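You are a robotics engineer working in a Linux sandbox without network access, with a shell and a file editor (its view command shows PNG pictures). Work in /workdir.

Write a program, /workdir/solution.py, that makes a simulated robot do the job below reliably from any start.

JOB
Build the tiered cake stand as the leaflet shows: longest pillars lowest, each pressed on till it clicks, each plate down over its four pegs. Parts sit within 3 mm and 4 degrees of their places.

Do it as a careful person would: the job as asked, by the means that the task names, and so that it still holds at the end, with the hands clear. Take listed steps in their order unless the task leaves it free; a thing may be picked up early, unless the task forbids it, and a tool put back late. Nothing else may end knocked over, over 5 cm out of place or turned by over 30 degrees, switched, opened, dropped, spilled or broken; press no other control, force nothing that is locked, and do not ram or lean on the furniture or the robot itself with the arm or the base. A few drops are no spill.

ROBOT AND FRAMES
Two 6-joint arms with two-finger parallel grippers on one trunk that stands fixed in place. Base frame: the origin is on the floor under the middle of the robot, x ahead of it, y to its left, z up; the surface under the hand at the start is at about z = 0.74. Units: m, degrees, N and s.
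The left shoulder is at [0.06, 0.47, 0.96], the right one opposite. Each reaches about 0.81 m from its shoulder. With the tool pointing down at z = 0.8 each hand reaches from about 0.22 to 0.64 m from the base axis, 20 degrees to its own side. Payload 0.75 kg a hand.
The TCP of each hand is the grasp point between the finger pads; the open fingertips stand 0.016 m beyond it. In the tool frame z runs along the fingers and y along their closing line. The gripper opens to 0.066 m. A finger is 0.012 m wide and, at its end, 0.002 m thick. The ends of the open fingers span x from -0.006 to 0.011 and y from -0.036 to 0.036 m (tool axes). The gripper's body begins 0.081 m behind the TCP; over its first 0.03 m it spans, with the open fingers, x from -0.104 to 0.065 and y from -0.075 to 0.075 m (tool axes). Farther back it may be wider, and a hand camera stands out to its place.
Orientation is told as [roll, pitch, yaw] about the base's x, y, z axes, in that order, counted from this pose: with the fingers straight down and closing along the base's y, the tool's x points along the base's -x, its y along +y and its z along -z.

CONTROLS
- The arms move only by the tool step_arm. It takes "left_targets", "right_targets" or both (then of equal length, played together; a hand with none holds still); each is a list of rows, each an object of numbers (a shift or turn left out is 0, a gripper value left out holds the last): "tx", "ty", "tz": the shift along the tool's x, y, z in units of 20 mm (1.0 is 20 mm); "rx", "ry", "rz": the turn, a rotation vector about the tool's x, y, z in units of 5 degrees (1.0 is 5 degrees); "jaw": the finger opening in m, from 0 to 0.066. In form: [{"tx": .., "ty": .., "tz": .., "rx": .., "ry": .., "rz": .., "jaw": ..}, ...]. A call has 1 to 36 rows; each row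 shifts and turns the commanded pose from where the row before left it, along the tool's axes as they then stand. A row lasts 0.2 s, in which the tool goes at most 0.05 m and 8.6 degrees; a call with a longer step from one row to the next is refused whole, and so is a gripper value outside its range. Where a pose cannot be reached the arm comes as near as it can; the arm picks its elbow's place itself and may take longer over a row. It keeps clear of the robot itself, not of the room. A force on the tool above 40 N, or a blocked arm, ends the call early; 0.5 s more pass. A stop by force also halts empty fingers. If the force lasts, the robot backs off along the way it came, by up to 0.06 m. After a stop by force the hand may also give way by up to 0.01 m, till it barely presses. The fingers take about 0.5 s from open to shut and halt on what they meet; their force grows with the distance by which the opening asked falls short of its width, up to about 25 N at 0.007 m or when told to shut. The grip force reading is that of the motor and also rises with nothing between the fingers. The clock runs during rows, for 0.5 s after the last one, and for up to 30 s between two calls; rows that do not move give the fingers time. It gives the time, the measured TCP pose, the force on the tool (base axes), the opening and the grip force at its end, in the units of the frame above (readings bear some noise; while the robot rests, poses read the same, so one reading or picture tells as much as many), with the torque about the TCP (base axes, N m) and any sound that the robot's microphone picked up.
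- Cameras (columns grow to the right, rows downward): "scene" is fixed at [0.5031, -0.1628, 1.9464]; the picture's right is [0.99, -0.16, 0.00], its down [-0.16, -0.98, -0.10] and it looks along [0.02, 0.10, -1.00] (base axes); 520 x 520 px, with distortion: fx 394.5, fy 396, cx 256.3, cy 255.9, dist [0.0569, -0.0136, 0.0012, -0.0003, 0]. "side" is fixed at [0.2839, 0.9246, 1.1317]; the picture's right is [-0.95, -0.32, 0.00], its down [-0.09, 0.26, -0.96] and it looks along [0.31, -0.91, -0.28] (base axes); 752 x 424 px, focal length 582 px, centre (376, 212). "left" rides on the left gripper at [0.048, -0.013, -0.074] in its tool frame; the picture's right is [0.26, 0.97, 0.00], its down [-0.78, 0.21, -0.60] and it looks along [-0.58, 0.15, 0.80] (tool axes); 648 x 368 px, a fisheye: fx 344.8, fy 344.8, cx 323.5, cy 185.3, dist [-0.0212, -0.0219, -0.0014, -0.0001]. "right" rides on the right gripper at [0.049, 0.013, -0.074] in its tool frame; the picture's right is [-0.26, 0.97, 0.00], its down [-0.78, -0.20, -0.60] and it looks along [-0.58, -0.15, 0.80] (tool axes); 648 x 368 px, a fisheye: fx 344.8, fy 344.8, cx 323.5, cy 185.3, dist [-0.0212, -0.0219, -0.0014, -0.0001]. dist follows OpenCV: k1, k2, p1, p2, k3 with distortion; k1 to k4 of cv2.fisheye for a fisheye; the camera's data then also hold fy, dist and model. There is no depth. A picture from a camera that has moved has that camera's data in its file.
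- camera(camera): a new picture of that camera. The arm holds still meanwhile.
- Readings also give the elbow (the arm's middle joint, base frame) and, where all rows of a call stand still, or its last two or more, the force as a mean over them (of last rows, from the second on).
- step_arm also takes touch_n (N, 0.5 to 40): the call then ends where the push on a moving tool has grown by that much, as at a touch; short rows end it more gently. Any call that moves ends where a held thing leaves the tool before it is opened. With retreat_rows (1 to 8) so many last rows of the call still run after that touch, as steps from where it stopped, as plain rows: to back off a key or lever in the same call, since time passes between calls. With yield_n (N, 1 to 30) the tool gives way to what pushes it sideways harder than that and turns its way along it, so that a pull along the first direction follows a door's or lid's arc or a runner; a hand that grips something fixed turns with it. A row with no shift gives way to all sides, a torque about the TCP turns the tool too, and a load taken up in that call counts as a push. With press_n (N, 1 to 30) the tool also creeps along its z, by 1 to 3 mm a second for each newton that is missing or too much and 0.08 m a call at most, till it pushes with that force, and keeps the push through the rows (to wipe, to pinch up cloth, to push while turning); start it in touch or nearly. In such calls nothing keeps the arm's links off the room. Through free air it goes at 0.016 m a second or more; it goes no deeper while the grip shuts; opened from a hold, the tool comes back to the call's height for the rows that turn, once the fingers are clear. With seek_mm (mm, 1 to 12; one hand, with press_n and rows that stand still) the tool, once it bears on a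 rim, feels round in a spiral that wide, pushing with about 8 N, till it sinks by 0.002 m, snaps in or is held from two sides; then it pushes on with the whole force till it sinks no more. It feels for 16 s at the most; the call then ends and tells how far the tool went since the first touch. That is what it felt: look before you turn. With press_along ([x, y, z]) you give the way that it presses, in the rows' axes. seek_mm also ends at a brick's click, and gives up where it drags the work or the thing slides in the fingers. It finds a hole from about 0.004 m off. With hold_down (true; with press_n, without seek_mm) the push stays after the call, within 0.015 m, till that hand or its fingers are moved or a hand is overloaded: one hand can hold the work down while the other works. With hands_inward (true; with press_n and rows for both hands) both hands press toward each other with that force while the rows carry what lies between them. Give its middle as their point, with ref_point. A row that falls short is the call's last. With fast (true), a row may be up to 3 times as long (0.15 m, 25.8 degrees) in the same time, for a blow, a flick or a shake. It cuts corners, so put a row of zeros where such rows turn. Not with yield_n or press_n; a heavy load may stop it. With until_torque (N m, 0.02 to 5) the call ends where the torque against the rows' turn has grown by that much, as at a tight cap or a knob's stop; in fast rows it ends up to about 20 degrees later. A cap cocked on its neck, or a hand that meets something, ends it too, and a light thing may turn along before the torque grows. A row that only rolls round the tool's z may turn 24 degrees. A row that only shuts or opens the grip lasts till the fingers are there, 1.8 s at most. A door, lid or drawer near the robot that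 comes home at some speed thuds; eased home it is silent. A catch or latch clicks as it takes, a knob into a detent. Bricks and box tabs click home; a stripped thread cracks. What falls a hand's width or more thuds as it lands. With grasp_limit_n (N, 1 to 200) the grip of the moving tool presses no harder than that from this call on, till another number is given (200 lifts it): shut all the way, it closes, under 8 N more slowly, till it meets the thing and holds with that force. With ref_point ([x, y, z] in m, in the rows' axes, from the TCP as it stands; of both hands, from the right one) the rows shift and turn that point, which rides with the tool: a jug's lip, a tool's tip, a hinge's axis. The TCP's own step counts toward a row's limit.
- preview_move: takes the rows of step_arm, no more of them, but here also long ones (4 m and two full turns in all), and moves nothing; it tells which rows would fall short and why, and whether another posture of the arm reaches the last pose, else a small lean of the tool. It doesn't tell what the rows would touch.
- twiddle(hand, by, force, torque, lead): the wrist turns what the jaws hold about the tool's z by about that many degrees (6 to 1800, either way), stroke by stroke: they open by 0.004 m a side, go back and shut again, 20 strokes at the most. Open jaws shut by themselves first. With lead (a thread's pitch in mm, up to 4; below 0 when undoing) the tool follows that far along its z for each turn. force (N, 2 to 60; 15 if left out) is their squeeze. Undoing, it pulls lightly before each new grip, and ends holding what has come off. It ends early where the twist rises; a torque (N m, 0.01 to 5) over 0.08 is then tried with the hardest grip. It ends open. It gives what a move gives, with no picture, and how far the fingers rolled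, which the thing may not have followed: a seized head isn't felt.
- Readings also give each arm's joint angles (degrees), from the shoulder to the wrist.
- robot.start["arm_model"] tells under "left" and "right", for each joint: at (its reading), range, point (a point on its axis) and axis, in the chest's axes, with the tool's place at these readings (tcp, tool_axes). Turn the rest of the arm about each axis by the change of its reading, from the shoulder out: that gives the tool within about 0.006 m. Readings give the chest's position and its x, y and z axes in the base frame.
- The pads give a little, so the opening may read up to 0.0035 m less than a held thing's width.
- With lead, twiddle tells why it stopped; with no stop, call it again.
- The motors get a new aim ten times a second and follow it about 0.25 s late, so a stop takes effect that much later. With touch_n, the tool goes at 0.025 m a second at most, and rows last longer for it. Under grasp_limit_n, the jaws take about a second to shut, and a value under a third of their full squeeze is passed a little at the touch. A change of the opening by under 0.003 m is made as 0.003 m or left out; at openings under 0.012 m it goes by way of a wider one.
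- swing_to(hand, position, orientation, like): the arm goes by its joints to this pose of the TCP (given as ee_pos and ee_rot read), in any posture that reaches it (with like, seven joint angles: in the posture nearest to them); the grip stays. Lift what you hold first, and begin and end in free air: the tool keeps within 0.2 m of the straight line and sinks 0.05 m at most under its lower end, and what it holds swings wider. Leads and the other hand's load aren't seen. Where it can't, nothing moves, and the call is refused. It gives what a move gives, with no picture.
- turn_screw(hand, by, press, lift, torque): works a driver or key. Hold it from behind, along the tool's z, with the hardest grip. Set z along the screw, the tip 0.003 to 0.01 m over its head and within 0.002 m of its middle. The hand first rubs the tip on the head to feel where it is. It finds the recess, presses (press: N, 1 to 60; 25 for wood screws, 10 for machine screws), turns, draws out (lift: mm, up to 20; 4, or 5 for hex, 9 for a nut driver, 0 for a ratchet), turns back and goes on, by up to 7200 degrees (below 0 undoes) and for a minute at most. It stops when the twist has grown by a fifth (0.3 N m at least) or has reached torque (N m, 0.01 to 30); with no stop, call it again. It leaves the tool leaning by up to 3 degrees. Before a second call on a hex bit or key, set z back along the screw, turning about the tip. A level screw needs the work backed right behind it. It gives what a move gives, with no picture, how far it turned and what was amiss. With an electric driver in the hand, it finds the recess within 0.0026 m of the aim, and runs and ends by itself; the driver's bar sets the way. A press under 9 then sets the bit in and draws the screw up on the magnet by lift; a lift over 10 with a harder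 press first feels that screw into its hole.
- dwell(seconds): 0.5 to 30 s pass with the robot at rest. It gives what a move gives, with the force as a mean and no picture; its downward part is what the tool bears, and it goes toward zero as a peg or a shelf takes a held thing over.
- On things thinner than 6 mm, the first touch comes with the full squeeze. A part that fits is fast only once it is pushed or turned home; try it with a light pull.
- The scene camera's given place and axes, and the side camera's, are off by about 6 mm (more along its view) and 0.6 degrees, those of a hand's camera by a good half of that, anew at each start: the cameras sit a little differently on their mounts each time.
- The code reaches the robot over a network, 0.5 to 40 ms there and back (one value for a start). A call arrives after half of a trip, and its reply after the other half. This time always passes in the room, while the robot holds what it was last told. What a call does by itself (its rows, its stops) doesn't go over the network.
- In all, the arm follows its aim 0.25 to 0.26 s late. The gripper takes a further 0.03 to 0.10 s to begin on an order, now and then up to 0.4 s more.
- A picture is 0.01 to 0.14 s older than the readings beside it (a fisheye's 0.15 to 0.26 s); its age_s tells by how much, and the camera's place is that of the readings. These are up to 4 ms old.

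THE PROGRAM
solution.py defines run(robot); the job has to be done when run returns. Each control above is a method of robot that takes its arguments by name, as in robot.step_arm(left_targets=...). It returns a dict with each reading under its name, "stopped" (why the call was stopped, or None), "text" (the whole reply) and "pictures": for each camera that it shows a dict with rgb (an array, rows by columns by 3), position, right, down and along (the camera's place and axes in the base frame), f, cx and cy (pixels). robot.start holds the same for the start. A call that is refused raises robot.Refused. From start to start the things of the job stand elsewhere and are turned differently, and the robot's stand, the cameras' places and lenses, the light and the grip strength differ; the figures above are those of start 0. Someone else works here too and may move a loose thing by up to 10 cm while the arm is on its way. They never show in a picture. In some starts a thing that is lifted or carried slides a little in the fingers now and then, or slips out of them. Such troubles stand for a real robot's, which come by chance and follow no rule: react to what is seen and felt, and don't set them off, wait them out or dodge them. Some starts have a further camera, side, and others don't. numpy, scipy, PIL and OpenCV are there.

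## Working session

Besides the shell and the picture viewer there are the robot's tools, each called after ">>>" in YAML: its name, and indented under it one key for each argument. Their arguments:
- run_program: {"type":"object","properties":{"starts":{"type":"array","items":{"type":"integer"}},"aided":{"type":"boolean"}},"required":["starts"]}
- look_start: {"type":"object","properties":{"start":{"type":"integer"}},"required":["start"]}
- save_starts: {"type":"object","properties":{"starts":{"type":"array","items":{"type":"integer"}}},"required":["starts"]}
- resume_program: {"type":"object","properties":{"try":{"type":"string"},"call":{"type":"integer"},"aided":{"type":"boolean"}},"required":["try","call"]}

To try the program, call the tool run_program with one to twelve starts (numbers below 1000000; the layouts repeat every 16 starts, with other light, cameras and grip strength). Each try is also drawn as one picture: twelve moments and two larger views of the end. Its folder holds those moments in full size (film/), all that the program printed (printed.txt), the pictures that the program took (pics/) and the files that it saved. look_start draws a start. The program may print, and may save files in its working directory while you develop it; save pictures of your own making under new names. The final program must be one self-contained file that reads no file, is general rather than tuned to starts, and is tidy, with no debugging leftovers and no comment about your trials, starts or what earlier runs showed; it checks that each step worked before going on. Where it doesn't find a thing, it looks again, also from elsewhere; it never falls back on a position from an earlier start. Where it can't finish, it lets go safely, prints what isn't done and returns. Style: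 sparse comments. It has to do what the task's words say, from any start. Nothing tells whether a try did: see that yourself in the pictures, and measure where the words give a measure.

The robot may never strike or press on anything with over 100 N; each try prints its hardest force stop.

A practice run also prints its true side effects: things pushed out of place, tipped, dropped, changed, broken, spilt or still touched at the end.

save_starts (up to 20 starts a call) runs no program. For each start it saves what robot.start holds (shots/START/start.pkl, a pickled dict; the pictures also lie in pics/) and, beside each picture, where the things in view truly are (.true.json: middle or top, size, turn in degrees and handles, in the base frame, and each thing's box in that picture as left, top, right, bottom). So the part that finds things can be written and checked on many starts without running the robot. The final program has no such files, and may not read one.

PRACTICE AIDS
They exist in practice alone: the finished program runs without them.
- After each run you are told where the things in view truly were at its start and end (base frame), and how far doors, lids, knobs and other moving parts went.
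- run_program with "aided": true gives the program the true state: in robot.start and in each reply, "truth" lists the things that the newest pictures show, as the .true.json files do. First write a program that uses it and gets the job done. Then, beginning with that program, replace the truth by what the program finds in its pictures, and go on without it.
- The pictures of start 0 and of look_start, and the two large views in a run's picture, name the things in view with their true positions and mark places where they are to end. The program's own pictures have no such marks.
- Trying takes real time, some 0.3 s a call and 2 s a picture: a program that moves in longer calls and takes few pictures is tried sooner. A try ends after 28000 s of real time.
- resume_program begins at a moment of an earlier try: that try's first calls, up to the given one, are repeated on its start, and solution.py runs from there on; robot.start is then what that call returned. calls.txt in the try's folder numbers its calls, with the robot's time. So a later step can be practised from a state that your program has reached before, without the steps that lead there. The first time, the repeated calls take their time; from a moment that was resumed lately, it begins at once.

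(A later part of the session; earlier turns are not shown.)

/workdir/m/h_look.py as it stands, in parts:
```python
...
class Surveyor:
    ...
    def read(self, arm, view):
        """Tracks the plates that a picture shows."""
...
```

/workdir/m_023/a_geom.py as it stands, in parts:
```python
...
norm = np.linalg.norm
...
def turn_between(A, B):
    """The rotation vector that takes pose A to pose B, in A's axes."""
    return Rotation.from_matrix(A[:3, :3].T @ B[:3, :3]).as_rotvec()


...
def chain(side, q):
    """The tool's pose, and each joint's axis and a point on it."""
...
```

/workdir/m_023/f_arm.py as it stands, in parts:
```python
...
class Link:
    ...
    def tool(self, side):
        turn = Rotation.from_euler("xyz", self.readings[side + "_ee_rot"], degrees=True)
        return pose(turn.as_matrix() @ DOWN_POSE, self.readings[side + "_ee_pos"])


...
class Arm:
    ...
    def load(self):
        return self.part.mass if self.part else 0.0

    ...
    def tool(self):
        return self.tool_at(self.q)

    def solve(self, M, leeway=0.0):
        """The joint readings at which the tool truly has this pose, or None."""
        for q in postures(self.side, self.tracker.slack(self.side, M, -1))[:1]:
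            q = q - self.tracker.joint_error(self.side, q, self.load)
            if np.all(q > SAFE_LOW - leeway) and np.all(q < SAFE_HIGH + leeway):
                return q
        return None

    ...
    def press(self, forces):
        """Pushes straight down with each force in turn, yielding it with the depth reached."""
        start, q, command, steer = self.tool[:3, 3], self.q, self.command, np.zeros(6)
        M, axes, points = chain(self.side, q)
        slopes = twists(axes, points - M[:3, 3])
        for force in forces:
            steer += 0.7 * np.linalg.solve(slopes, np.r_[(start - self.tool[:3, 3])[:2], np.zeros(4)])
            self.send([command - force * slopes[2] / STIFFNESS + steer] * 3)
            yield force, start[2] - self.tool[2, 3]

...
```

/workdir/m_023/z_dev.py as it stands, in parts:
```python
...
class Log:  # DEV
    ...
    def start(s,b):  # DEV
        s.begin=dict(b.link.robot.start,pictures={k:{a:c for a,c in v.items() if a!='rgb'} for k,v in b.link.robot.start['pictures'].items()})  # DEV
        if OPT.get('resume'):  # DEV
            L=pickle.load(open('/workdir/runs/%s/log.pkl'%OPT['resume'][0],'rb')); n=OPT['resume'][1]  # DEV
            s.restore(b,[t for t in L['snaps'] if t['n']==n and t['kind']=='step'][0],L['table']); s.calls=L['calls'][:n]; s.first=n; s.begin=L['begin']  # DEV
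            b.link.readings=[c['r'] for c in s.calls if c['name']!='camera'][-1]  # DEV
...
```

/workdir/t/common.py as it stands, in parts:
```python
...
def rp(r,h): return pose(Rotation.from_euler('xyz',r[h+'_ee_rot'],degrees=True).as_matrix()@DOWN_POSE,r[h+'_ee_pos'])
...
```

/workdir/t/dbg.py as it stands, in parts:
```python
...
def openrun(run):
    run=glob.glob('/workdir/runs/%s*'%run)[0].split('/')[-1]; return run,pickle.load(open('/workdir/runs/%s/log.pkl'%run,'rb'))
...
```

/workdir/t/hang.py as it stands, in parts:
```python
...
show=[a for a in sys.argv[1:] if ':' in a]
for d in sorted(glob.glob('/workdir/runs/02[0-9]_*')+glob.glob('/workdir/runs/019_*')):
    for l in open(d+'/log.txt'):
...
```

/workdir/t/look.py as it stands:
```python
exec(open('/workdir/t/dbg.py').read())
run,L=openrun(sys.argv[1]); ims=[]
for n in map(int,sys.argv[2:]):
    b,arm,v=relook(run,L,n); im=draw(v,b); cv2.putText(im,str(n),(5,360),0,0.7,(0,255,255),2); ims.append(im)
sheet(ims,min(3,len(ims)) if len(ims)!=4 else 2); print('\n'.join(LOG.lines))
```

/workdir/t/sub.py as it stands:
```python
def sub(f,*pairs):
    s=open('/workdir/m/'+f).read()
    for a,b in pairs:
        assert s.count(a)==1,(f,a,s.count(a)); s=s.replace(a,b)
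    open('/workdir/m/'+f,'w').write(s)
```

View /workdir/v/a.png

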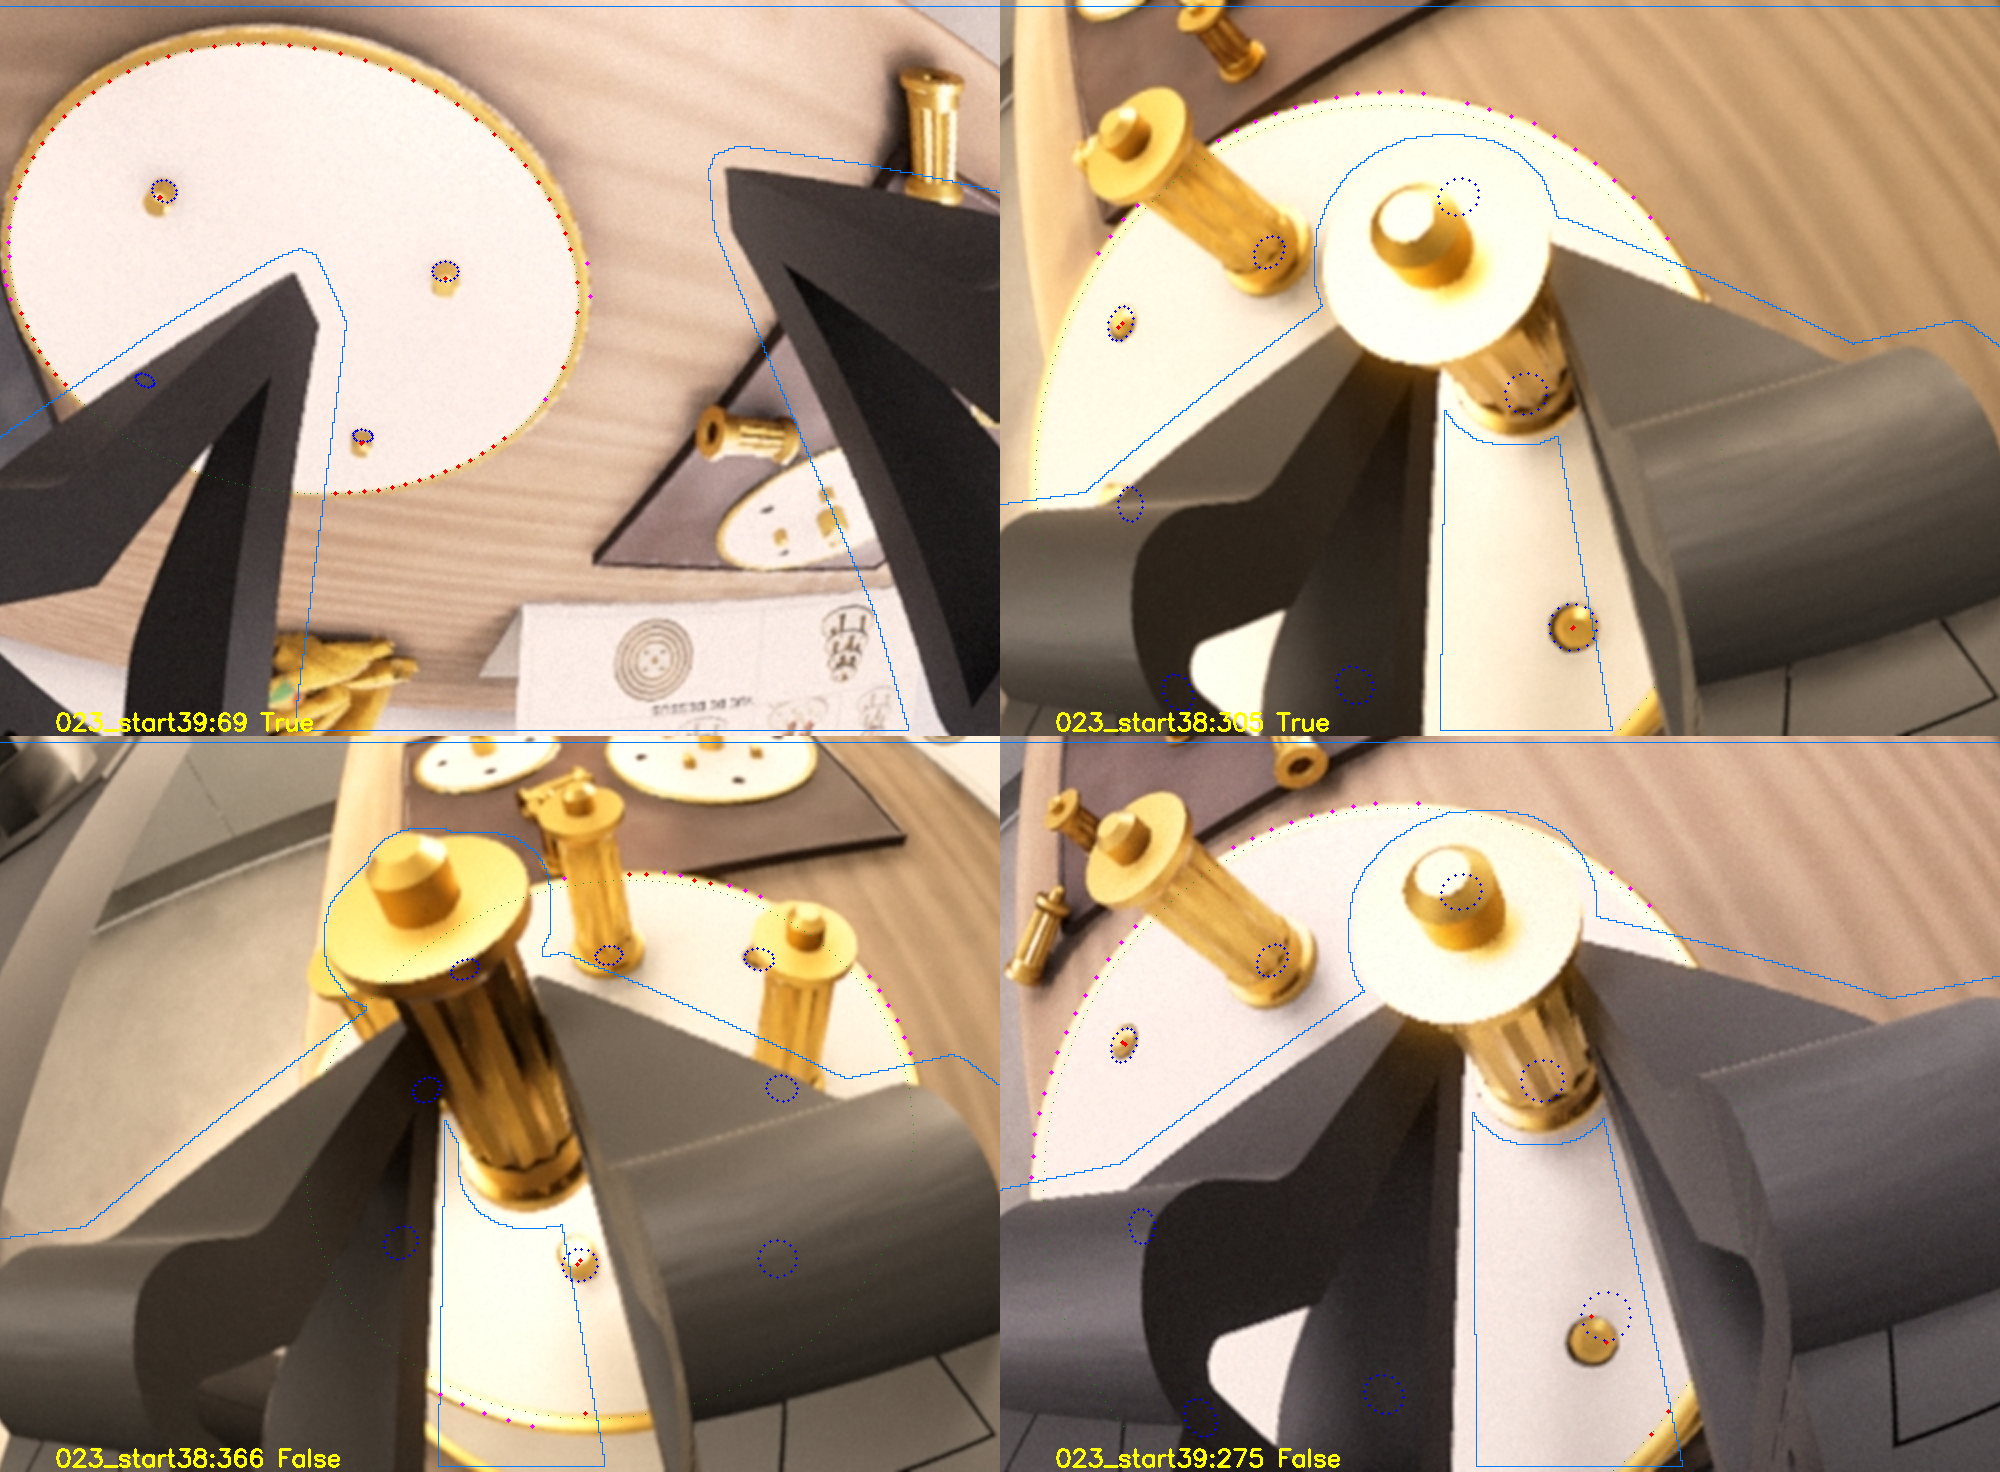

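```bash
cd /workdir; sed -i 's/02\[0-9\]_\*/02[0-9]_*/' t/hang.py; python3 t/hang.py | sort -k3,3n | head -8 | cut -c1-150; python3 t/hang.py $(python3 t/hang.py | sort -k3,3n | head -6 | awk '{print $1}') >/dev/null
```

```text
023_start45:236 1 0.26 6 20 2 2 [-0.1  0.1 -0.8] [ 0. -0.  0.] tilt 0.2 0 err [ 1.9  1.3 -0.4]
023_start37:553 3 0.30 23 36 2 2 [-0.   0.7  2.9] [ 0.4  0.1 -0.2] tilt 0.5 0 err [ 6.4 -0.2  4. ]
023_start45:525 3 0.30 47 74 2 4 [ 1.8 -0.9 -1.3] [-1.   0.2 -0.4] tilt 0.2 1 err [ 2.  -2.4 -0.3]
023_start45:233 1 0.35 9 20 2 2 [-0.1  0.1 -0. ] [ 0.1 -0.2  0.2] tilt 0.1 0 err [1.3 1.9 0.2]
023_start45:369 2 0.35 43 63 3 6 [-0.   1.1 -0.6] [ 0.3  0.3 -0.4] tilt 0.2 0 err [ 0.1  0.9 -1.6]
023_start45:366 2 0.36 37 63 2 6 [ 0.3  0.7 -0.5] [ 0.1 -0.2 -0.4] tilt 0.4 0 err [ 1.4 -0.2 -0.9]
023_start39:552 3 0.38 20 44 2 2 [-0.2  0.2 -0.2] [0.1 0.  0.5] tilt 0.5 0 err [-2.7 -1.5  1. ]
023_start38:393 2 0.46 37 56 3 5 [-0.  -0.7 -0.3] [-0.1  0.2 -1. ] tilt 0.7 0 err [ 2.7 -2.   1.1]
```

View /workdir/v/a.png

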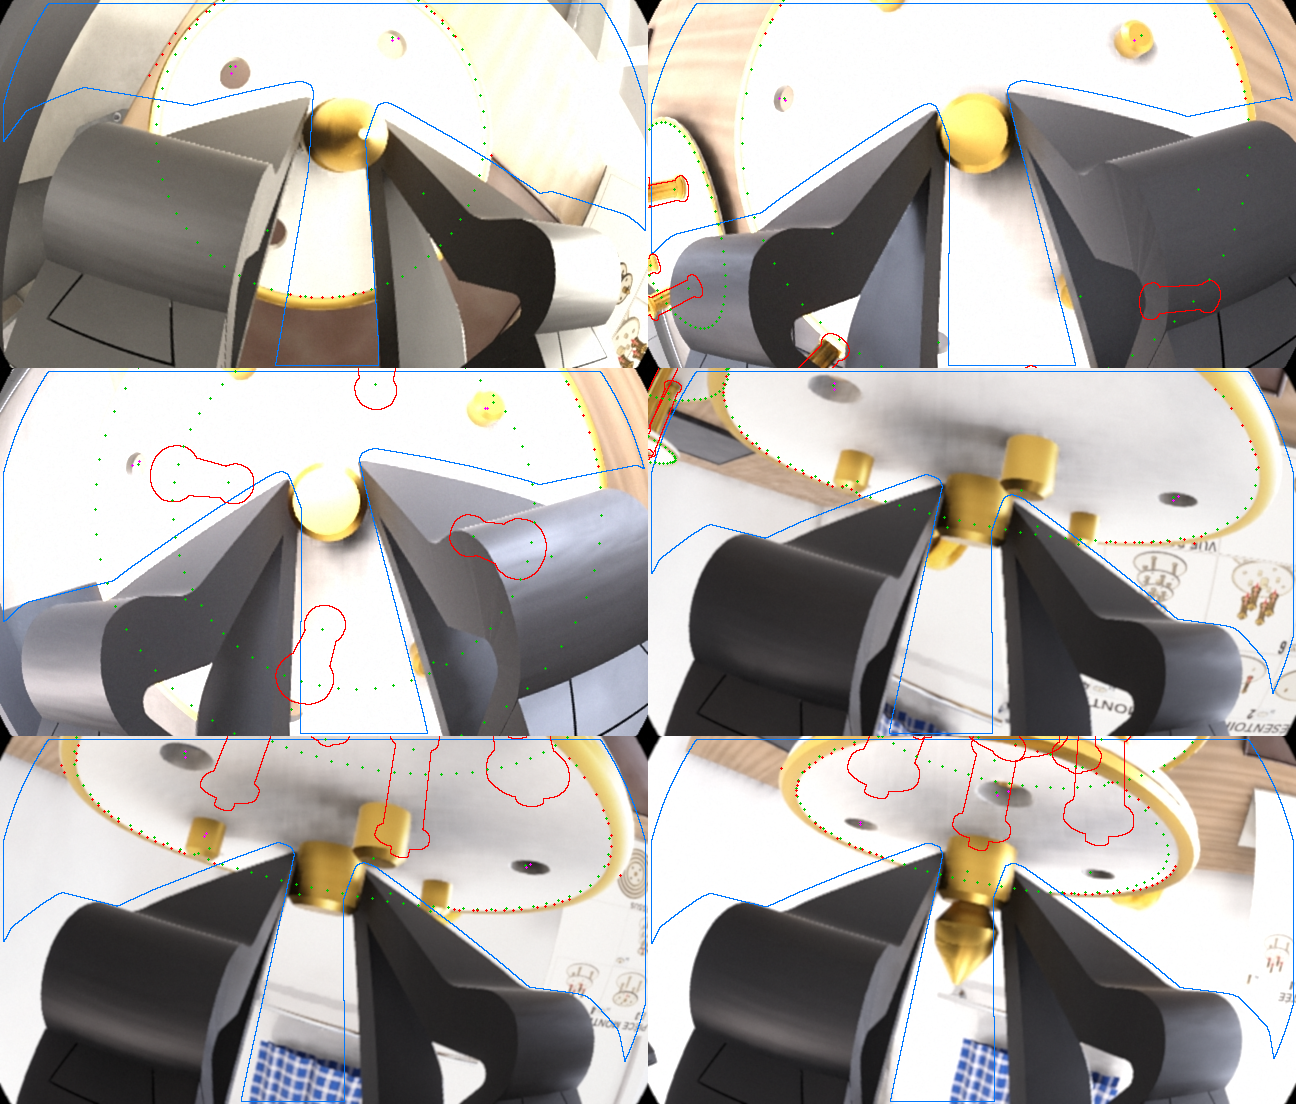

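```bash
cd /workdir; awk '/^STEP 411/,/^STEP 455/' runs/023_start38/log.txt | grep -vE "view" | cut -c1-120 | tail -26; awk '/^STEP 422/,/^STEP 430/' runs/023_start37/log.txt | cut -c1-120;  awk '/^STEP 181/,/^STEP 262/' runs/023_start38/log.txt | grep -E "hang|track|miss" | cut -c1-120 | head -26; python3 - <<'E'
import pickle,numpy as np
L=pickle.load(open('/workdir/runs/023_start38/log.pkl','rb'))
for n in range(428,452):
    r=L['calls'][n-1]['r']; print(n,L['calls'][n-1]['name'],r.get('left_contact_force'),r.get('left_ft_torque'),r.get('left_joint angles'),r.get('heard'),[(t['centre'],t['tilt'],t['foot_top_z']) for t in r.get('truth',[]) if 'short' in t['name'] and t['centre'][2]>0.9])
E
python3 t/look.py 023_start38 428 443 >/dev/null; cp v/a.png v/b.png; python3 t/look.py 023_start37 424 434 436 438 > /dev/null; python3 -c "
import cv2,numpy as np
cv2.imwrite('/workdir/v/a.png',np.vstack([cv2.imread('/workdir/v/b.png'),cv2.imread('/workdir/v/a.png')]))"
```

```text
    miss 415 [-2.2  1.1 -2.6] 0.6
    miss 416 [ 0.5 -0.9 -0. ] 0.1
    miss 417 [0.4 0.3 0.6] 0.4
    miss 417 [0.4 0.3 0.6] 0.4
    miss 418 [-0.9 -0.1 -0.2] 0.3
    miss 418 [-0.9 -0.1 -0.2] 0.3
  closed 0.0172
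  held 423 share 0.39 angle 66.2 [array([-0. , -1.2]), (0.47)] foot [ 1.   1.5 -0.4]
  track 425 True (2, (41), 42, (4), 4, (0.7)) doubt 0.4 slack [ 0.  -0.   0.2]
  held 428 share 0.41 angle 65.9 [array([-0.3,  0.2]), (0.39)] foot [ 0.2 -0.3 -0.3]
    miss 430 [ 0.5  0.3 14.3] 0.3
    miss 431 [-0.5 -0.6  8.4] 0.6
    miss 432 [-0.4 -0.6  2.8] 0.4
    miss 433 [-0.2 -0.9  2.8] 0.7
   press h 2.7  0.0172
   press h 2.7  0.017
   press h 2.7  0.017
   press h 2.5  0.017
   press h 2.5  0.0172
   press h 2.4  0.0172
   press h 2.3  0.0172
  held 444 share 0.38 angle 63.9 [array([1.5, 2. ]), (0.47)] foot [ 0.5  0.7 -0.2]
    miss 450 [ 0.1  0.2 11.5] 0.2
    miss 451 [-0.1 -0.7 11.2] 0.3
   press h 2.1 snap 0.0172
STEP 455 clock 823.1 cpu 46
STEP 422 clock 746.6 cpu 40
take left 2 cost 1.0 [0.394 0.209 0.76 ] angle 55 0.044 
 view left gain 9.9 of 12 [  20.   23.   95.   13.   67. -105.]
  confirm 424 share 0.55 [2.2 0.6 0.2]
    miss 426 [ 3.5 -0.2  2.6] 0.6
    miss 427 [ 0.1  0.2 -1.2] 0.2
    miss 428 [-0.5 -0.4  1.5] 0.2
    miss 428 [-0.5 -0.4  1.5] 0.2
    miss 429 [-1.1 -0.1  1.1] 0.3
    miss 429 [-1.1 -0.1  1.1] 0.3
  closed 0.0
TROUBLE 430 the left hand did not get a proper hold
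STEP 430 clock 766.4 cpu 41
  track 183 True (0, (41), 43, (0), 0, (4.2)) doubt 0.2 slack [ 0.1  0.1 -0.1]
  track 183 True (3, (39), 39, (0), 1, (0.7)) doubt 0.9 slack [ 0.2  0.1 -0. ]
  track 185 True (1, (59), 60, (6), 6, (0.8)) doubt 0.2 slack [ 0.  -0.3  0.1]
    miss 187 [-0.7  0.4  0.5] 0.2
    miss 187 [-0.7  0.4  0.5] 0.2
    miss 188 [-0.3  1.1  0.7] 0.2
    miss 188 [-0.3  1.1  0.7] 0.2
    miss 189 [-1.6  0.  -0.9] 0.4
    miss 190 [0.9 0.5 0.5] 0.1
  hang 193 True 0.72 [ 0.3  0.3 -0.5] [ 0.1 -0.3 -0. ]
  hang 196 False 0.31 [-0.1  0.2 -5.3] [0.2 0.1 0.5]
    miss 203 [ 0.5 -0.3  8.3] 0.7
    miss 204 [ 0.6 -0.2  6.3] 0.7
  hang 210 True 0.64 [ 0.3 -0.1 -5.8] [-0.1 -0.2  0.1]
    miss 216 [-0.1  0.5 10.2] 0.2
    miss 217 [0.9 2.  7.8] 0.5
  hang 223 True 0.71 [-0.6 -0.1 -0.4] [0.1 0.  0.1]
    miss 225 [ 0.2  0.  11.2] 0.2
    miss 226 [2.  1.9 7.2] 0.6
  hang 232 True 0.73 [-0.3 -0.  -0.1] [0.1 0.4 0. ]
    miss 236 [-0.   0.4  9.8] 0.1
    miss 237 [1.5 2.5 7. ] 0.6
  hang 243 True 0.42 [ 0.2 -0.2  0.5] [-0.1  0.2 -0.2]
    miss 245 [-0.4 -0.   8.4] 0.4
    miss 246 [1.  1.4 7.8] 0.6
  hang 252 True 0.70 [-0.   0.2 -0. ] [ 0.1 -0.3  0.1]
428 camera None None None None [([0.558, -0.068, 0.953], 1, [0.925, 0.98])]
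429 step_arm [-3.2, 1.4, 1.6] [-0.03, 0.02, 0.12] [38.1, 51.9, 0.0, 53.1, 71.9, 30.9, 102.4] None [([0.558, -0.067, 0.943], 0, [0.916, 0.97])]
430 step_arm [0.4, -0.5, 1.8] [0.03, -0.04, 0.04] [38.1, 51.9, 0.0, 53.1, 71.9, 30.9, 102.4] None [([0.558, -0.067, 0.942], 0, [0.915, 0.97])]
431 step_arm [-0.8, 0.9, 3.7] [0.05, 0.04, -0.14] [38.1, 52.4, 0.0, 53.6, 74.1, 30.7, 99.9] None [([0.557, -0.068, 0.936], 1, [0.909, 0.964])]
432 step_arm [0.2, 1.0, 3.1] [0.06, 0.05, -0.19] [38.2, 52.9, 0.0, 53.7, 74.8, 30.6, 99.2] None [([0.557, -0.068, 0.931], 1, [0.904, 0.958])]
433 step_arm [-1.3, 2.8, 5.4] [0.13, 0.12, -0.11] [38.2, 52.9, 0.0, 53.7, 75.6, 30.5, 98.5] None [([0.557, -0.068, 0.931], 1, [0.904, 0.958])]
434 step_arm [2.0, -1.0, 12.8] [0.16, 0.39, -0.13] [38.3, 52.9, 0.0, 53.4, 73.1, 30.4, 99.8] None [([0.557, -0.068, 0.93], 1, [0.903, 0.958])]
435 step_arm [2.0, -3.6, 18.8] [0.07, 0.32, 0.04] [38.4, 52.8, 0.0, 53.2, 71.5, 30.4, 100.0] None [([0.556, -0.068, 0.93], 2, [0.903, 0.958])]
436 step_arm [4.1, -4.7, 23.2] [0.14, 0.46, -0.05] [38.5, 52.7, 0.0, 53.2, 70.5, 30.3, 99.8] None [([0.556, -0.069, 0.93], 3, [0.903, 0.958])]
437 step_arm [1.2, -2.5, 28.0] [0.13, 0.53, -0.03] [38.6, 52.7, 0.0, 53.0, 69.1, 30.3, 100.3] None [([0.555, -0.069, 0.93], 4, [0.902, 0.958])]
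438 step_arm [-2.4, -3.0, 30.6] [0.08, 0.45, 0.27] [38.7, 52.7, 0.0, 52.7, 67.4, 30.5, 101.0] None [([0.555, -0.069, 0.93], 5, [0.902, 0.959])]
439 step_arm [-0.9, -2.0, 35.4] [0.18, 0.54, 0.26] [38.8, 52.6, 0.0, 52.4, 65.8, 30.4, 101.9] None [([0.555, -0.069, 0.93], 5, [0.902, 0.958])]
440 step_arm [-6.1, 0.7, 37.9] [0.02, 0.45, 0.55] [38.9, 52.6, 0.0, 52.0, 63.6, 30.4, 103.0] None [([0.555, -0.069, 0.93], 5, [0.902, 0.958])]
441 step_arm [6.6, -3.9, 0.8] [0.01, 0.15, -0.05] [38.9, 52.6, 0.0, 52.1, 64.3, 30.6, 103.0] None [([0.555, -0.069, 0.931], 5, [0.902, 0.959])]
442 step_arm [4.5, -3.5, -5.1] [-0.02, -0.07, 0.13] [38.8, 52.1, 0.0, 51.9, 62.3, 31.6, 105.2] None [([0.553, -0.068, 0.934], 5, [0.906, 0.962])]
443 step_arm [9.7, -7.4, -4.2] [0.07, -0.08, 0.13] [38.1, 51.7, 0.0, 52.3, 69.2, 32.0, 105.1] None [([0.557, -0.067, 0.947], 2, [0.92, 0.975])]
444 camera None None None None [([0.557, -0.067, 0.947], 2, [0.92, 0.975])]
445 step_arm [-8.8, 6.4, 0.3] [-0.04, -0.05, 0.16] [38.2, 52.6, 0.0, 50.8, 64.9, 32.9, 107.3] None [([0.557, -0.067, 0.94], 0, [0.913, 0.967])]
446 step_arm [-0.6, 1.1, 0.9] [0.07, 0.01, -0.16] [38.3, 52.6, 0.0, 50.8, 65.5, 32.5, 107.3] None [([0.557, -0.068, 0.941], 0, [0.914, 0.968])]
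447 step_arm [-1.3, 2.7, 1.7] [0.06, -0.01, -0.11] [38.3, 52.6, 0.0, 50.8, 65.5, 32.4, 107.3] None [([0.557, -0.068, 0.941], 0, [0.914, 0.968])]
448 step_arm [-3.4, 1.5, 1.7] [0.02, -0.01, -0.05] [38.3, 52.6, 0.0, 50.8, 65.5, 32.4, 107.4] None [([0.557, -0.068, 0.941], 0, [0.913, 0.968])]
449 step_arm [-3.3, 3.7, 2.0] [-0.01, 0.11, -0.14] [38.3, 52.6, 0.0, 50.8, 65.4, 31.9, 107.3] None [([0.559, -0.068, 0.941], 0, [0.914, 0.968])]
450 step_arm [-4.7, 3.8, 0.6] [-0.07, -0.01, 0.16] [38.3, 52.6, 0.0, 50.8, 64.8, 32.3, 107.4] None [([0.558, -0.068, 0.939], 0, [0.912, 0.966])]
451 step_arm [-2.0, 2.7, 3.6] [0.08, 0.08, -0.16] [38.3, 52.8, 0.0, 50.8, 66.0, 32.2, 106.3] None [([0.558, -0.068, 0.939], 0, [0.912, 0.966])]Traceback (most recent call last):
  File "/workdir/t/look.py", line 4, in <module>
    b,arm,v=relook(run,L,n); im=draw(v,b); cv2.putText(im,str(n),(5,360),0,0.7,(0,255,255),2); ims.append(im)
            ~~~~~~^^^^^^^^^
  File "<string>", line 19, in relook
  File "<string>", line 6, in pic
IndexError: list index out of range
Traceback (most recent call last):
  File "/workdir/t/look.py", line 4, in <module>
    b,arm,v=relook(run,L,n); im=draw(v,b); cv2.putText(im,str(n),(5,360),0,0.7,(0,255,255),2); ims.append(im)
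            ~~~~~~^^^^^^^^^
  File "<string>", line 19, in relook
  File "<string>", line 6, in pic
IndexError: list index out of range
```

```bash
cd /workdir; python3 - <<'E'
import pickle,numpy as np
L=pickle.load(open('/workdir/runs/023_start37/log.pkl','rb'))
for n in range(424,432):
    r=L['calls'][n-1]['r']; print(n,L['calls'][n-1]['name'],r.get('left_ee_pos'),r.get('left_contact_force'),r.get('heard'),[(t['centre'],t['yaw']) for t in r.get('truth',[]) if 'short' in t['name'] and t['centre'][2]<0.9])
E
python3 - <<'E'
exec(open('/workdir/t/sub.py').read())
sub('f_arm.py',("""        start, q, command, steer = self.tool[:3, 3], self.q, self.command, np.zeros(6)
        M, axes, points = chain(self.side, q)
""","""        start, command, steer = self.tool, self.command, np.zeros(6)
        M, axes, points = chain(self.side, self.q)
"""),("""            steer += 0.7 * np.linalg.solve(slopes, np.r_[(start - self.tool[:3, 3])[:2], np.zeros(4)])
""","""            now = self.tool
            drift = np.r_[(start - now)[:2, 3], 0, now[:3, :3] @ turn_between(now, start)]
            steer += np.linalg.solve(slopes, drift * [0.7, 0.7, 0, 1, 1, 0.5])
"""),("yield force, start[2] - self.tool[2, 3]","yield force, start[2, 3] - self.tool[2, 3]"))
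E
cat > t/tilt.py <<'E'
exec(open('/workdir/t/dbg.py').read())
for pat in sys.argv[1:]:
  for d in sorted(glob.glob('/workdir/runs/%s*'%pat)):
    run,L=openrun(d.split('/')[-1]); out=run[-2:]+':'
    for l in open(d+'/log.txt'):
        w=l.split()
        if w[:1]==['take']: side=w[1]; what=w[2]
        if w[:1]==['miss']: n=int(w[1]); k=0
        if w[:1]==['press'] and what!='plate':
            r=L['calls'][n+k]['r']; A=rp(L['calls'][n-1]['r'],side); B=rp(r,side); t=np.degrees(A[:3,:3]@turn_between(A,B)); k+=1
            if 'snap' in l or k>4: out+=' %d/%.0fN/%.1f%s'%(k,r[side+'_contact_force'][2],norm(t[:2]),'!' if 'snap' in l else '')
    print(out)
E
python3 t/tilt.py 023; python3 t/build.py "troubles=7"; python3 -c "import solution"
```

```text
424 camera None None None [([0.357, 0.291, 0.76], 33.0), ([0.417, 0.212, 0.76], -95.0), ([0.314, 0.28, 0.76], 24.0)]
425 step_arm [0.4198, 0.2151, 0.8904] [-8.3, 4.7, 0.1] None [([0.357, 0.291, 0.76], 33.0), ([0.417, 0.212, 0.76], -95.0), ([0.314, 0.28, 0.76], 24.0)]
426 step_arm [0.4199, 0.2138, 0.8335] [1.1, 0.9, 2.0] None [([0.357, 0.291, 0.76], 33.0), ([0.473, 0.233, 0.76], 101.0), ([0.314, 0.28, 0.76], 24.0)]
427 step_arm [0.4165, 0.2142, 0.8297] [-3.4, 1.7, 0.9] None [([0.357, 0.291, 0.76], 33.0), ([0.473, 0.233, 0.76], 101.0), ([0.314, 0.28, 0.76], 24.0)]
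428 step_arm [0.4158, 0.2135, 0.7975] [-6.7, 4.1, 1.4] None [([0.357, 0.291, 0.76], 33.0), ([0.473, 0.233, 0.76], 101.0), ([0.314, 0.28, 0.76], 24.0)]
429 step_arm [0.4151, 0.2138, 0.7721] [-6.5, 3.7, 2.7] None [([0.357, 0.291, 0.76], 33.0), ([0.473, 0.233, 0.76], 101.0), ([0.314, 0.28, 0.76], 24.0)]
430 step_arm [0.4168, 0.2129, 0.7705] [-5.8, 3.2, 2.1] None [([0.357, 0.291, 0.76], 33.0), ([0.473, 0.233, 0.76], 101.0), ([0.314, 0.28, 0.76], 24.0)]
431 step_arm [0.4169, 0.2128, 0.7705] [-0.4, 0.2, -0.7] None [([0.357, 0.291, 0.76], 33.0), ([0.473, 0.233, 0.76], 101.0), ([0.314, 0.28, 0.76], 24.0)]
37: 3/15N/3.0! 2/14N/3.5! 2/14N/3.2! 2/15N/3.5! 2/16N/2.6! 2/15N/3.3! 1/14N/2.1! 2/18N/4.8! 1/9N/1.6! 2/18N/4.4! 1/16N/2.7! 2/15N/3.5!
38: 3/15N/1.6! 2/13N/2.9! 2/13N/3.1! 2/19N/2.5! 1/8N/1.6! 1/8N/1.7! 2/18N/4.1! 1/12N/2.1! 5/31N/5.9 6/35N/6.8 7/38N/8.0 1/9N/2.2! 3/16N/3.6! 1/10N/2.3! 1/10N/1.8!
39: 2/15N/1.7! 3/16N/3.4! 1/15N/1.5! 2/15N/3.2! 2/15N/2.7! 3/18N/4.2! 2/15N/3.8! 1/10N/2.1! 2/14N/2.4! 2/14N/5.1! 1/12N/2.2! 2/14N/2.8!
45: 4/18N/2.6! 3/15N/3.6! 2/17N/2.5! 1/14N/1.3! 1/10N/1.6! 2/15N/4.2! 4/26N/6.3! 1/13N/2.1! 1/10N/1.1! 4/16N/3.6! 3/13N/3.5! 2/14N/2.5!
2220 lines
```

>>> run_program:
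  starts: [40,43,44,46,47]
  aided: true

```text
start 40: the program ran to its end; ended at 850 s after 444 calls; force stops 0; side effects: none; picture: runs/024_start40/film.png
truly, at the start (base frame, m): cake stand base middle [0.503, -0.073, 0.754], turned 103.0 degrees; large cake plate middle [0.645, -0.375, 0.759], turned -90.0 degrees; medium cake plate middle [0.681, 0.233, 0.759], turned -87.0 degrees; small cake plate middle [0.516, 0.291, 0.77], turned -87.0 degrees; long pillar middle [0.514, -0.285, 0.789], turned -90.0 degrees; long pillar middle [0.452, -0.272, 0.76], turned -114.0 degrees; long pillar middle [0.504, -0.416, 0.76], turned 58.0 degrees; long pillar middle [0.514, -0.465, 0.789], turned -90.0 degrees; medium pillar middle [0.494, -0.524, 0.757], turned -18.0 degrees; medium pillar middle [0.439, -0.346, 0.76], turned -131.0 degrees; medium pillar middle [0.583, -0.525, 0.757], turned -161.0 degrees; medium pillar middle [0.458, -0.465, 0.782], turned -90.0 degrees; short pillar middle [0.551, 0.185, 0.775], turned -87.0 degrees; short pillar middle [0.603, 0.146, 0.76], turned -121.0 degrees; short pillar middle [0.491, 0.182, 0.775], turned -87.0 degrees; short pillar middle [0.64, 0.34, 0.76], turned -166.0 degrees
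truly, at the end (base frame, m): cake stand base middle [0.5, -0.05, 0.754], turned 109.0 degrees; large cake plate middle [0.499, -0.049, 0.843], turned -26.0 degrees; medium cake plate middle [0.498, -0.048, 0.908], turned -161.0 degrees; small cake plate middle [0.498, -0.047, 0.97], turned -26.0 degrees; long pillar middle [0.531, 0.015, 0.799], turned 15.0 degrees; long pillar middle [0.435, -0.018, 0.799], turned -99.0 degrees; long pillar middle [0.468, -0.114, 0.799], turned -113.0 degrees; long pillar middle [0.564, -0.081, 0.799], turned -114.0 degrees; medium pillar middle [0.517, -0.1, 0.871], turned -75.0 degrees; medium pillar middle [0.482, 0.002, 0.871], turned -100.0 degrees; medium pillar middle [0.448, -0.066, 0.871], turned -169.0 degrees; medium pillar middle [0.55, -0.031, 0.871], turned -104.0 degrees; short pillar middle [0.514, -0.016, 0.929], turned 168.0 degrees; short pillar middle [0.466, -0.032, 0.929], turned 12.0 degrees; short pillar middle [0.483, -0.081, 0.929], turned 172.0 degrees; short pillar middle [0.531, -0.064, 0.929], turned 143.0 degrees

start 43: the program ran to its end; ended at 926 s after 479 calls; force stops 0; side effects: none; picture: runs/024_start43/film.png
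truly, at the start (base frame, m): cake stand base middle [0.524, 0.043, 0.754], turned 80.0 degrees; large cake plate middle [0.597, -0.272, 0.759], turned -90.0 degrees; medium cake plate middle [0.612, 0.359, 0.759], turned -88.0 degrees; small cake plate middle [0.448, 0.42, 0.77], turned -88.0 degrees; long pillar middle [0.458, -0.221, 0.76], turned -158.0 degrees; long pillar middle [0.402, -0.37, 0.76], turned 170.0 degrees; long pillar middle [0.467, -0.303, 0.789], turned -90.0 degrees; long pillar middle [0.467, -0.363, 0.789], turned -90.0 degrees; medium pillar middle [0.41, -0.183, 0.782], turned -90.0 degrees; medium pillar middle [0.41, -0.243, 0.782], turned -90.0 degrees; medium pillar middle [0.409, -0.32, 0.76], turned -64.0 degrees; medium pillar middle [0.484, -0.444, 0.752], turned -131.0 degrees; short pillar middle [0.481, 0.313, 0.775], turned -88.0 degrees; short pillar middle [0.483, 0.255, 0.775], turned -88.0 degrees; short pillar middle [0.421, 0.311, 0.775], turned -88.0 degrees; short pillar middle [0.413, 0.242, 0.76], turned -155.0 degrees
truly, at the end (base frame, m): cake stand base middle [0.492, 0.014, 0.754], turned 82.0 degrees; large cake plate middle [0.491, 0.014, 0.843], turned -53.0 degrees; medium cake plate middle [0.491, 0.015, 0.908], turned -98.0 degrees; small cake plate middle [0.49, 0.015, 0.97], turned 127.0 degrees; long pillar middle [0.435, -0.03, 0.799], turned -87.0 degrees; long pillar middle [0.535, -0.044, 0.799], turned 173.0 degrees; long pillar middle [0.449, 0.071, 0.799], turned -81.0 degrees; long pillar middle [0.55, 0.057, 0.799], turned -94.0 degrees; medium pillar middle [0.545, 0.007, 0.871], turned -133.0 degrees; medium pillar middle [0.499, 0.068, 0.871], turned -155.0 degrees; medium pillar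 middle [0.438, 0.022, 0.871], turned -98.0 degrees; medium pillar middle [0.484, -0.039, 0.871], turned -97.0 degrees; short pillar middle [0.462, -0.007, 0.929], turned 17.0 degrees; short pillar middle [0.469, 0.044, 0.929], turned -64.0 degrees; short pillar middle [0.519, 0.036, 0.929], turned 112.0 degrees; short pillar middle [0.512, -0.014, 0.929], turned 121.0 degrees

start 44: the program ran to its end; ended at 962 s after 515 calls; force stops 0; side effects: none; picture: runs/024_start44/film.png
truly, at the start (base frame, m): cake stand base middle [0.538, -0.005, 0.754], turned -89.0 degrees; large cake plate middle [0.595, -0.325, 0.759], turned -90.0 degrees; medium cake plate middle [0.608, 0.305, 0.759], turned -85.0 degrees; small cake plate middle [0.44, 0.356, 0.77], turned -85.0 degrees; long pillar middle [0.474, -0.481, 0.757], turned -169.0 degrees; long pillar middle [0.462, -0.234, 0.76], turned 32.0 degrees; long pillar middle [0.464, -0.355, 0.789], turned -90.0 degrees; long pillar middle [0.464, -0.415, 0.789], turned -90.0 degrees; medium pillar middle [0.408, -0.235, 0.782], turned -90.0 degrees; medium pillar middle [0.43, -0.328, 0.76], turned 11.0 degrees; medium pillar middle [0.398, -0.481, 0.752], turned -89.0 degrees; medium pillar middle [0.415, -0.428, 0.76], turned -58.0 degrees; short pillar middle [0.494, 0.269, 0.76], turned 1.0 degrees; short pillar middle [0.499, 0.225, 0.76], turned 136.0 degrees; short pillar middle [0.365, 0.259, 0.757], turned -139.0 degrees; short pillar middle [0.412, 0.205, 0.76], turned -150.0 degrees
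truly, at the end (base frame, m): cake stand base middle [0.522, -0.02, 0.754], turned -89.0 degrees; large cake plate middle [0.521, -0.02, 0.843], turned -44.0 degrees; medium cake plate middle [0.52, -0.019, 0.908], turned -89.0 degrees; small cake plate middle [0.519, -0.018, 0.97], turned -44.0 degrees; long pillar middle [0.472, -0.072, 0.799], turned -70.0 degrees; long pillar middle [0.469, 0.03, 0.799], turned -137.0 degrees; long pillar middle [0.571, 0.032, 0.799], turned -31.0 degrees; long pillar middle [0.574, -0.07, 0.799], turned 31.0 degrees; medium pillar middle [0.575, -0.018, 0.871], turned -151.0 degrees; medium pillar middle [0.519, 0.034, 0.871], turned -25.0 degrees; medium pillar middle [0.467, -0.021, 0.871], turned -144.0 degrees; medium pillar middle [0.522, -0.074, 0.871], turned -100.0 degrees; short pillar middle [0.495, -0.045, 0.929], turned 167.0 degrees; short pillar middle [0.545, 0.007, 0.929], turned 27.0 degrees; short pillar middle [0.494, 0.006, 0.929], turned 153.0 degrees; short pillar middle [0.546, -0.044, 0.929], turned 170.0 degrees
Trying again: a short pillar is not where it was

start 46: the program ran to its end; ended at 668 s after 330 calls; force stops 0; side effects: cs pillar02 on the floor; picture: runs/024_start46/film.png
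truly, at the start (base frame, m): cake stand base middle [0.478, 0.049, 0.754], turned 1.0 degrees; large cake plate middle [0.553, -0.27, 0.759], turned -90.0 degrees; medium cake plate middle [0.579, 0.337, 0.759], turned -92.0 degrees; small cake plate middle [0.42, 0.41, 0.77], turned -92.0 degrees; long pillar middle [0.423, -0.18, 0.789], turned -90.0 degrees; long pillar middle [0.422, -0.24, 0.789], turned -90.0 degrees; long pillar middle [0.382, -0.438, 0.752], turned -99.0 degrees; long pillar middle [0.439, -0.416, 0.757], turned -3.0 degrees; medium pillar middle [0.367, -0.18, 0.782], turned -90.0 degrees; medium pillar middle [0.366, -0.24, 0.782], turned -90.0 degrees; medium pillar middle [0.366, -0.3, 0.782], turned -90.0 degrees; medium pillar middle [0.385, -0.37, 0.76], turned 105.0 degrees; short pillar middle [0.372, 0.312, 0.76], turned -138.0 degrees; short pillar middle [0.47, 0.249, 0.76], turned 86.0 degrees; short pillar middle [0.55, 0.456, 0.76], turned 179.0 degrees; short pillar middle [0.327, 0.214, 0.752], turned 92.0 degrees
truly, at the end (base frame, m): cake stand base middle [0.473, 0.03, 0.754], turned 3.0 degrees; large cake plate middle [0.553, -0.27, 0.759], turned -90.0 degrees; medium cake plate middle [0.579, 0.337, 0.759], turned -92.0 degrees; small cake plate middle [0.42, 0.41, 0.77], turned -92.0 degrees; long pillar middle [0.419, 0.078, 0.799], turned -108.0 degrees; long pillar middle [0.521, 0.084, 0.799], turned -156.0 degrees; long pillar middle [0.335, -0.368, 0.012], turned 117.0 degrees; long pillar middle [0.527, -0.018, 0.799], turned -111.0 degrees; medium pillar middle [0.367, -0.18, 0.782], turned -90.0 degrees; medium pillar middle [0.367, -0.24, 0.782], turned -90.0 degrees; medium pillar middle [0.366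, -0.3, 0.782], turned -90.0 degrees; medium pillar middle [0.385, -0.37, 0.76], turned 105.0 degrees; short pillar middle [0.372, 0.312, 0.76], turned -138.0 degrees; short pillar middle [0.47, 0.249, 0.76], turned 86.0 degrees; short pillar middle [0.55, 0.456, 0.76], turned 179.0 degrees; short pillar middle [0.327, 0.214, 0.752], turned 92.0 degrees
Trying again: the right arm was stopped: stopped in row 13 (right hand): the held thing left the tool; the commanded pose is now the measured one
Trying again: no long pillar is to be found
Trying again: no long pillar is to be found
Trying again: no long pillar is to be found
Trying again: no long pillar is to be found
Trying again: no long pillar is to be found
Trying again: no long pillar is to be found

start 47: the program ran to its end; ended at 957 s after 491 calls; force stops 0; side effects: none; picture: runs/024_start47/film.png
truly, at the start (base frame, m): cake stand base middle [0.507, -0.049, 0.754], turned -96.0 degrees; large cake plate middle [0.549, -0.359, 0.759], turned -93.0 degrees; medium cake plate middle [0.57, 0.259, 0.759], turned -86.0 degrees; small cake plate middle [0.404, 0.314, 0.77], turned -86.0 degrees; long pillar middle [0.414, -0.245, 0.76], turned 67.0 degrees; long pillar middle [0.42, -0.323, 0.789], turned -93.0 degrees; long pillar middle [0.417, -0.383, 0.789], turned -93.0 degrees; long pillar middle [0.42, -0.425, 0.76], turned 50.0 degrees; medium pillar middle [0.373, -0.273, 0.76], turned 0.0 degrees; medium pillar middle [0.364, -0.32, 0.782], turned -93.0 degrees; medium pillar middle [0.35, -0.372, 0.76], turned 110.0 degrees; medium pillar middle [0.358, -0.44, 0.782], turned -93.0 degrees; short pillar middle [0.315, 0.11, 0.752], turned -175.0 degrees; short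 pillar middle [0.445, 0.151, 0.775], turned -86.0 degrees; short pillar middle [0.381, 0.205, 0.775], turned -86.0 degrees; short pillar middle [0.389, 0.135, 0.76], turned -42.0 degrees
truly, at the end (base frame, m): cake stand base middle [0.506, -0.049, 0.754], turned -96.0 degrees; large cake plate middle [0.505, -0.049, 0.843], turned -141.0 degrees; medium cake plate middle [0.505, -0.048, 0.908], turned 174.0 degrees; small cake plate middle [0.505, -0.047, 0.97], turned -51.0 degrees; long pillar middle [0.45, -0.094, 0.799], turned -45.0 degrees; long pillar middle [0.563, -0.004, 0.799], turned 88.0 degrees; long pillar middle [0.461, 0.007, 0.799], turned 118.0 degrees; long pillar middle [0.551, -0.105, 0.799], turned -124.0 degrees; medium pillar middle [0.452, -0.043, 0.871], turned -129.0 degrees; medium pillar middle [0.559, -0.055, 0.871], turned 90.0 degrees; medium pillar middle [0.499, -0.103, 0.871], turned -98.0 degrees; medium pillar middle [0.511, 0.005, 0.871], turned 157.0 degrees; short pillar middle [0.477, -0.071, 0.929], turned -110.0 degrees; short pillar middle [0.533, -0.026, 0.929], turned 5.0 degrees; short pillar middle [0.482, -0.02, 0.929], turned 20.0 degrees; short pillar middle [0.527, -0.076, 0.929], turned -51.0 degrees
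Trying again: a medium pillar is not where it was
```

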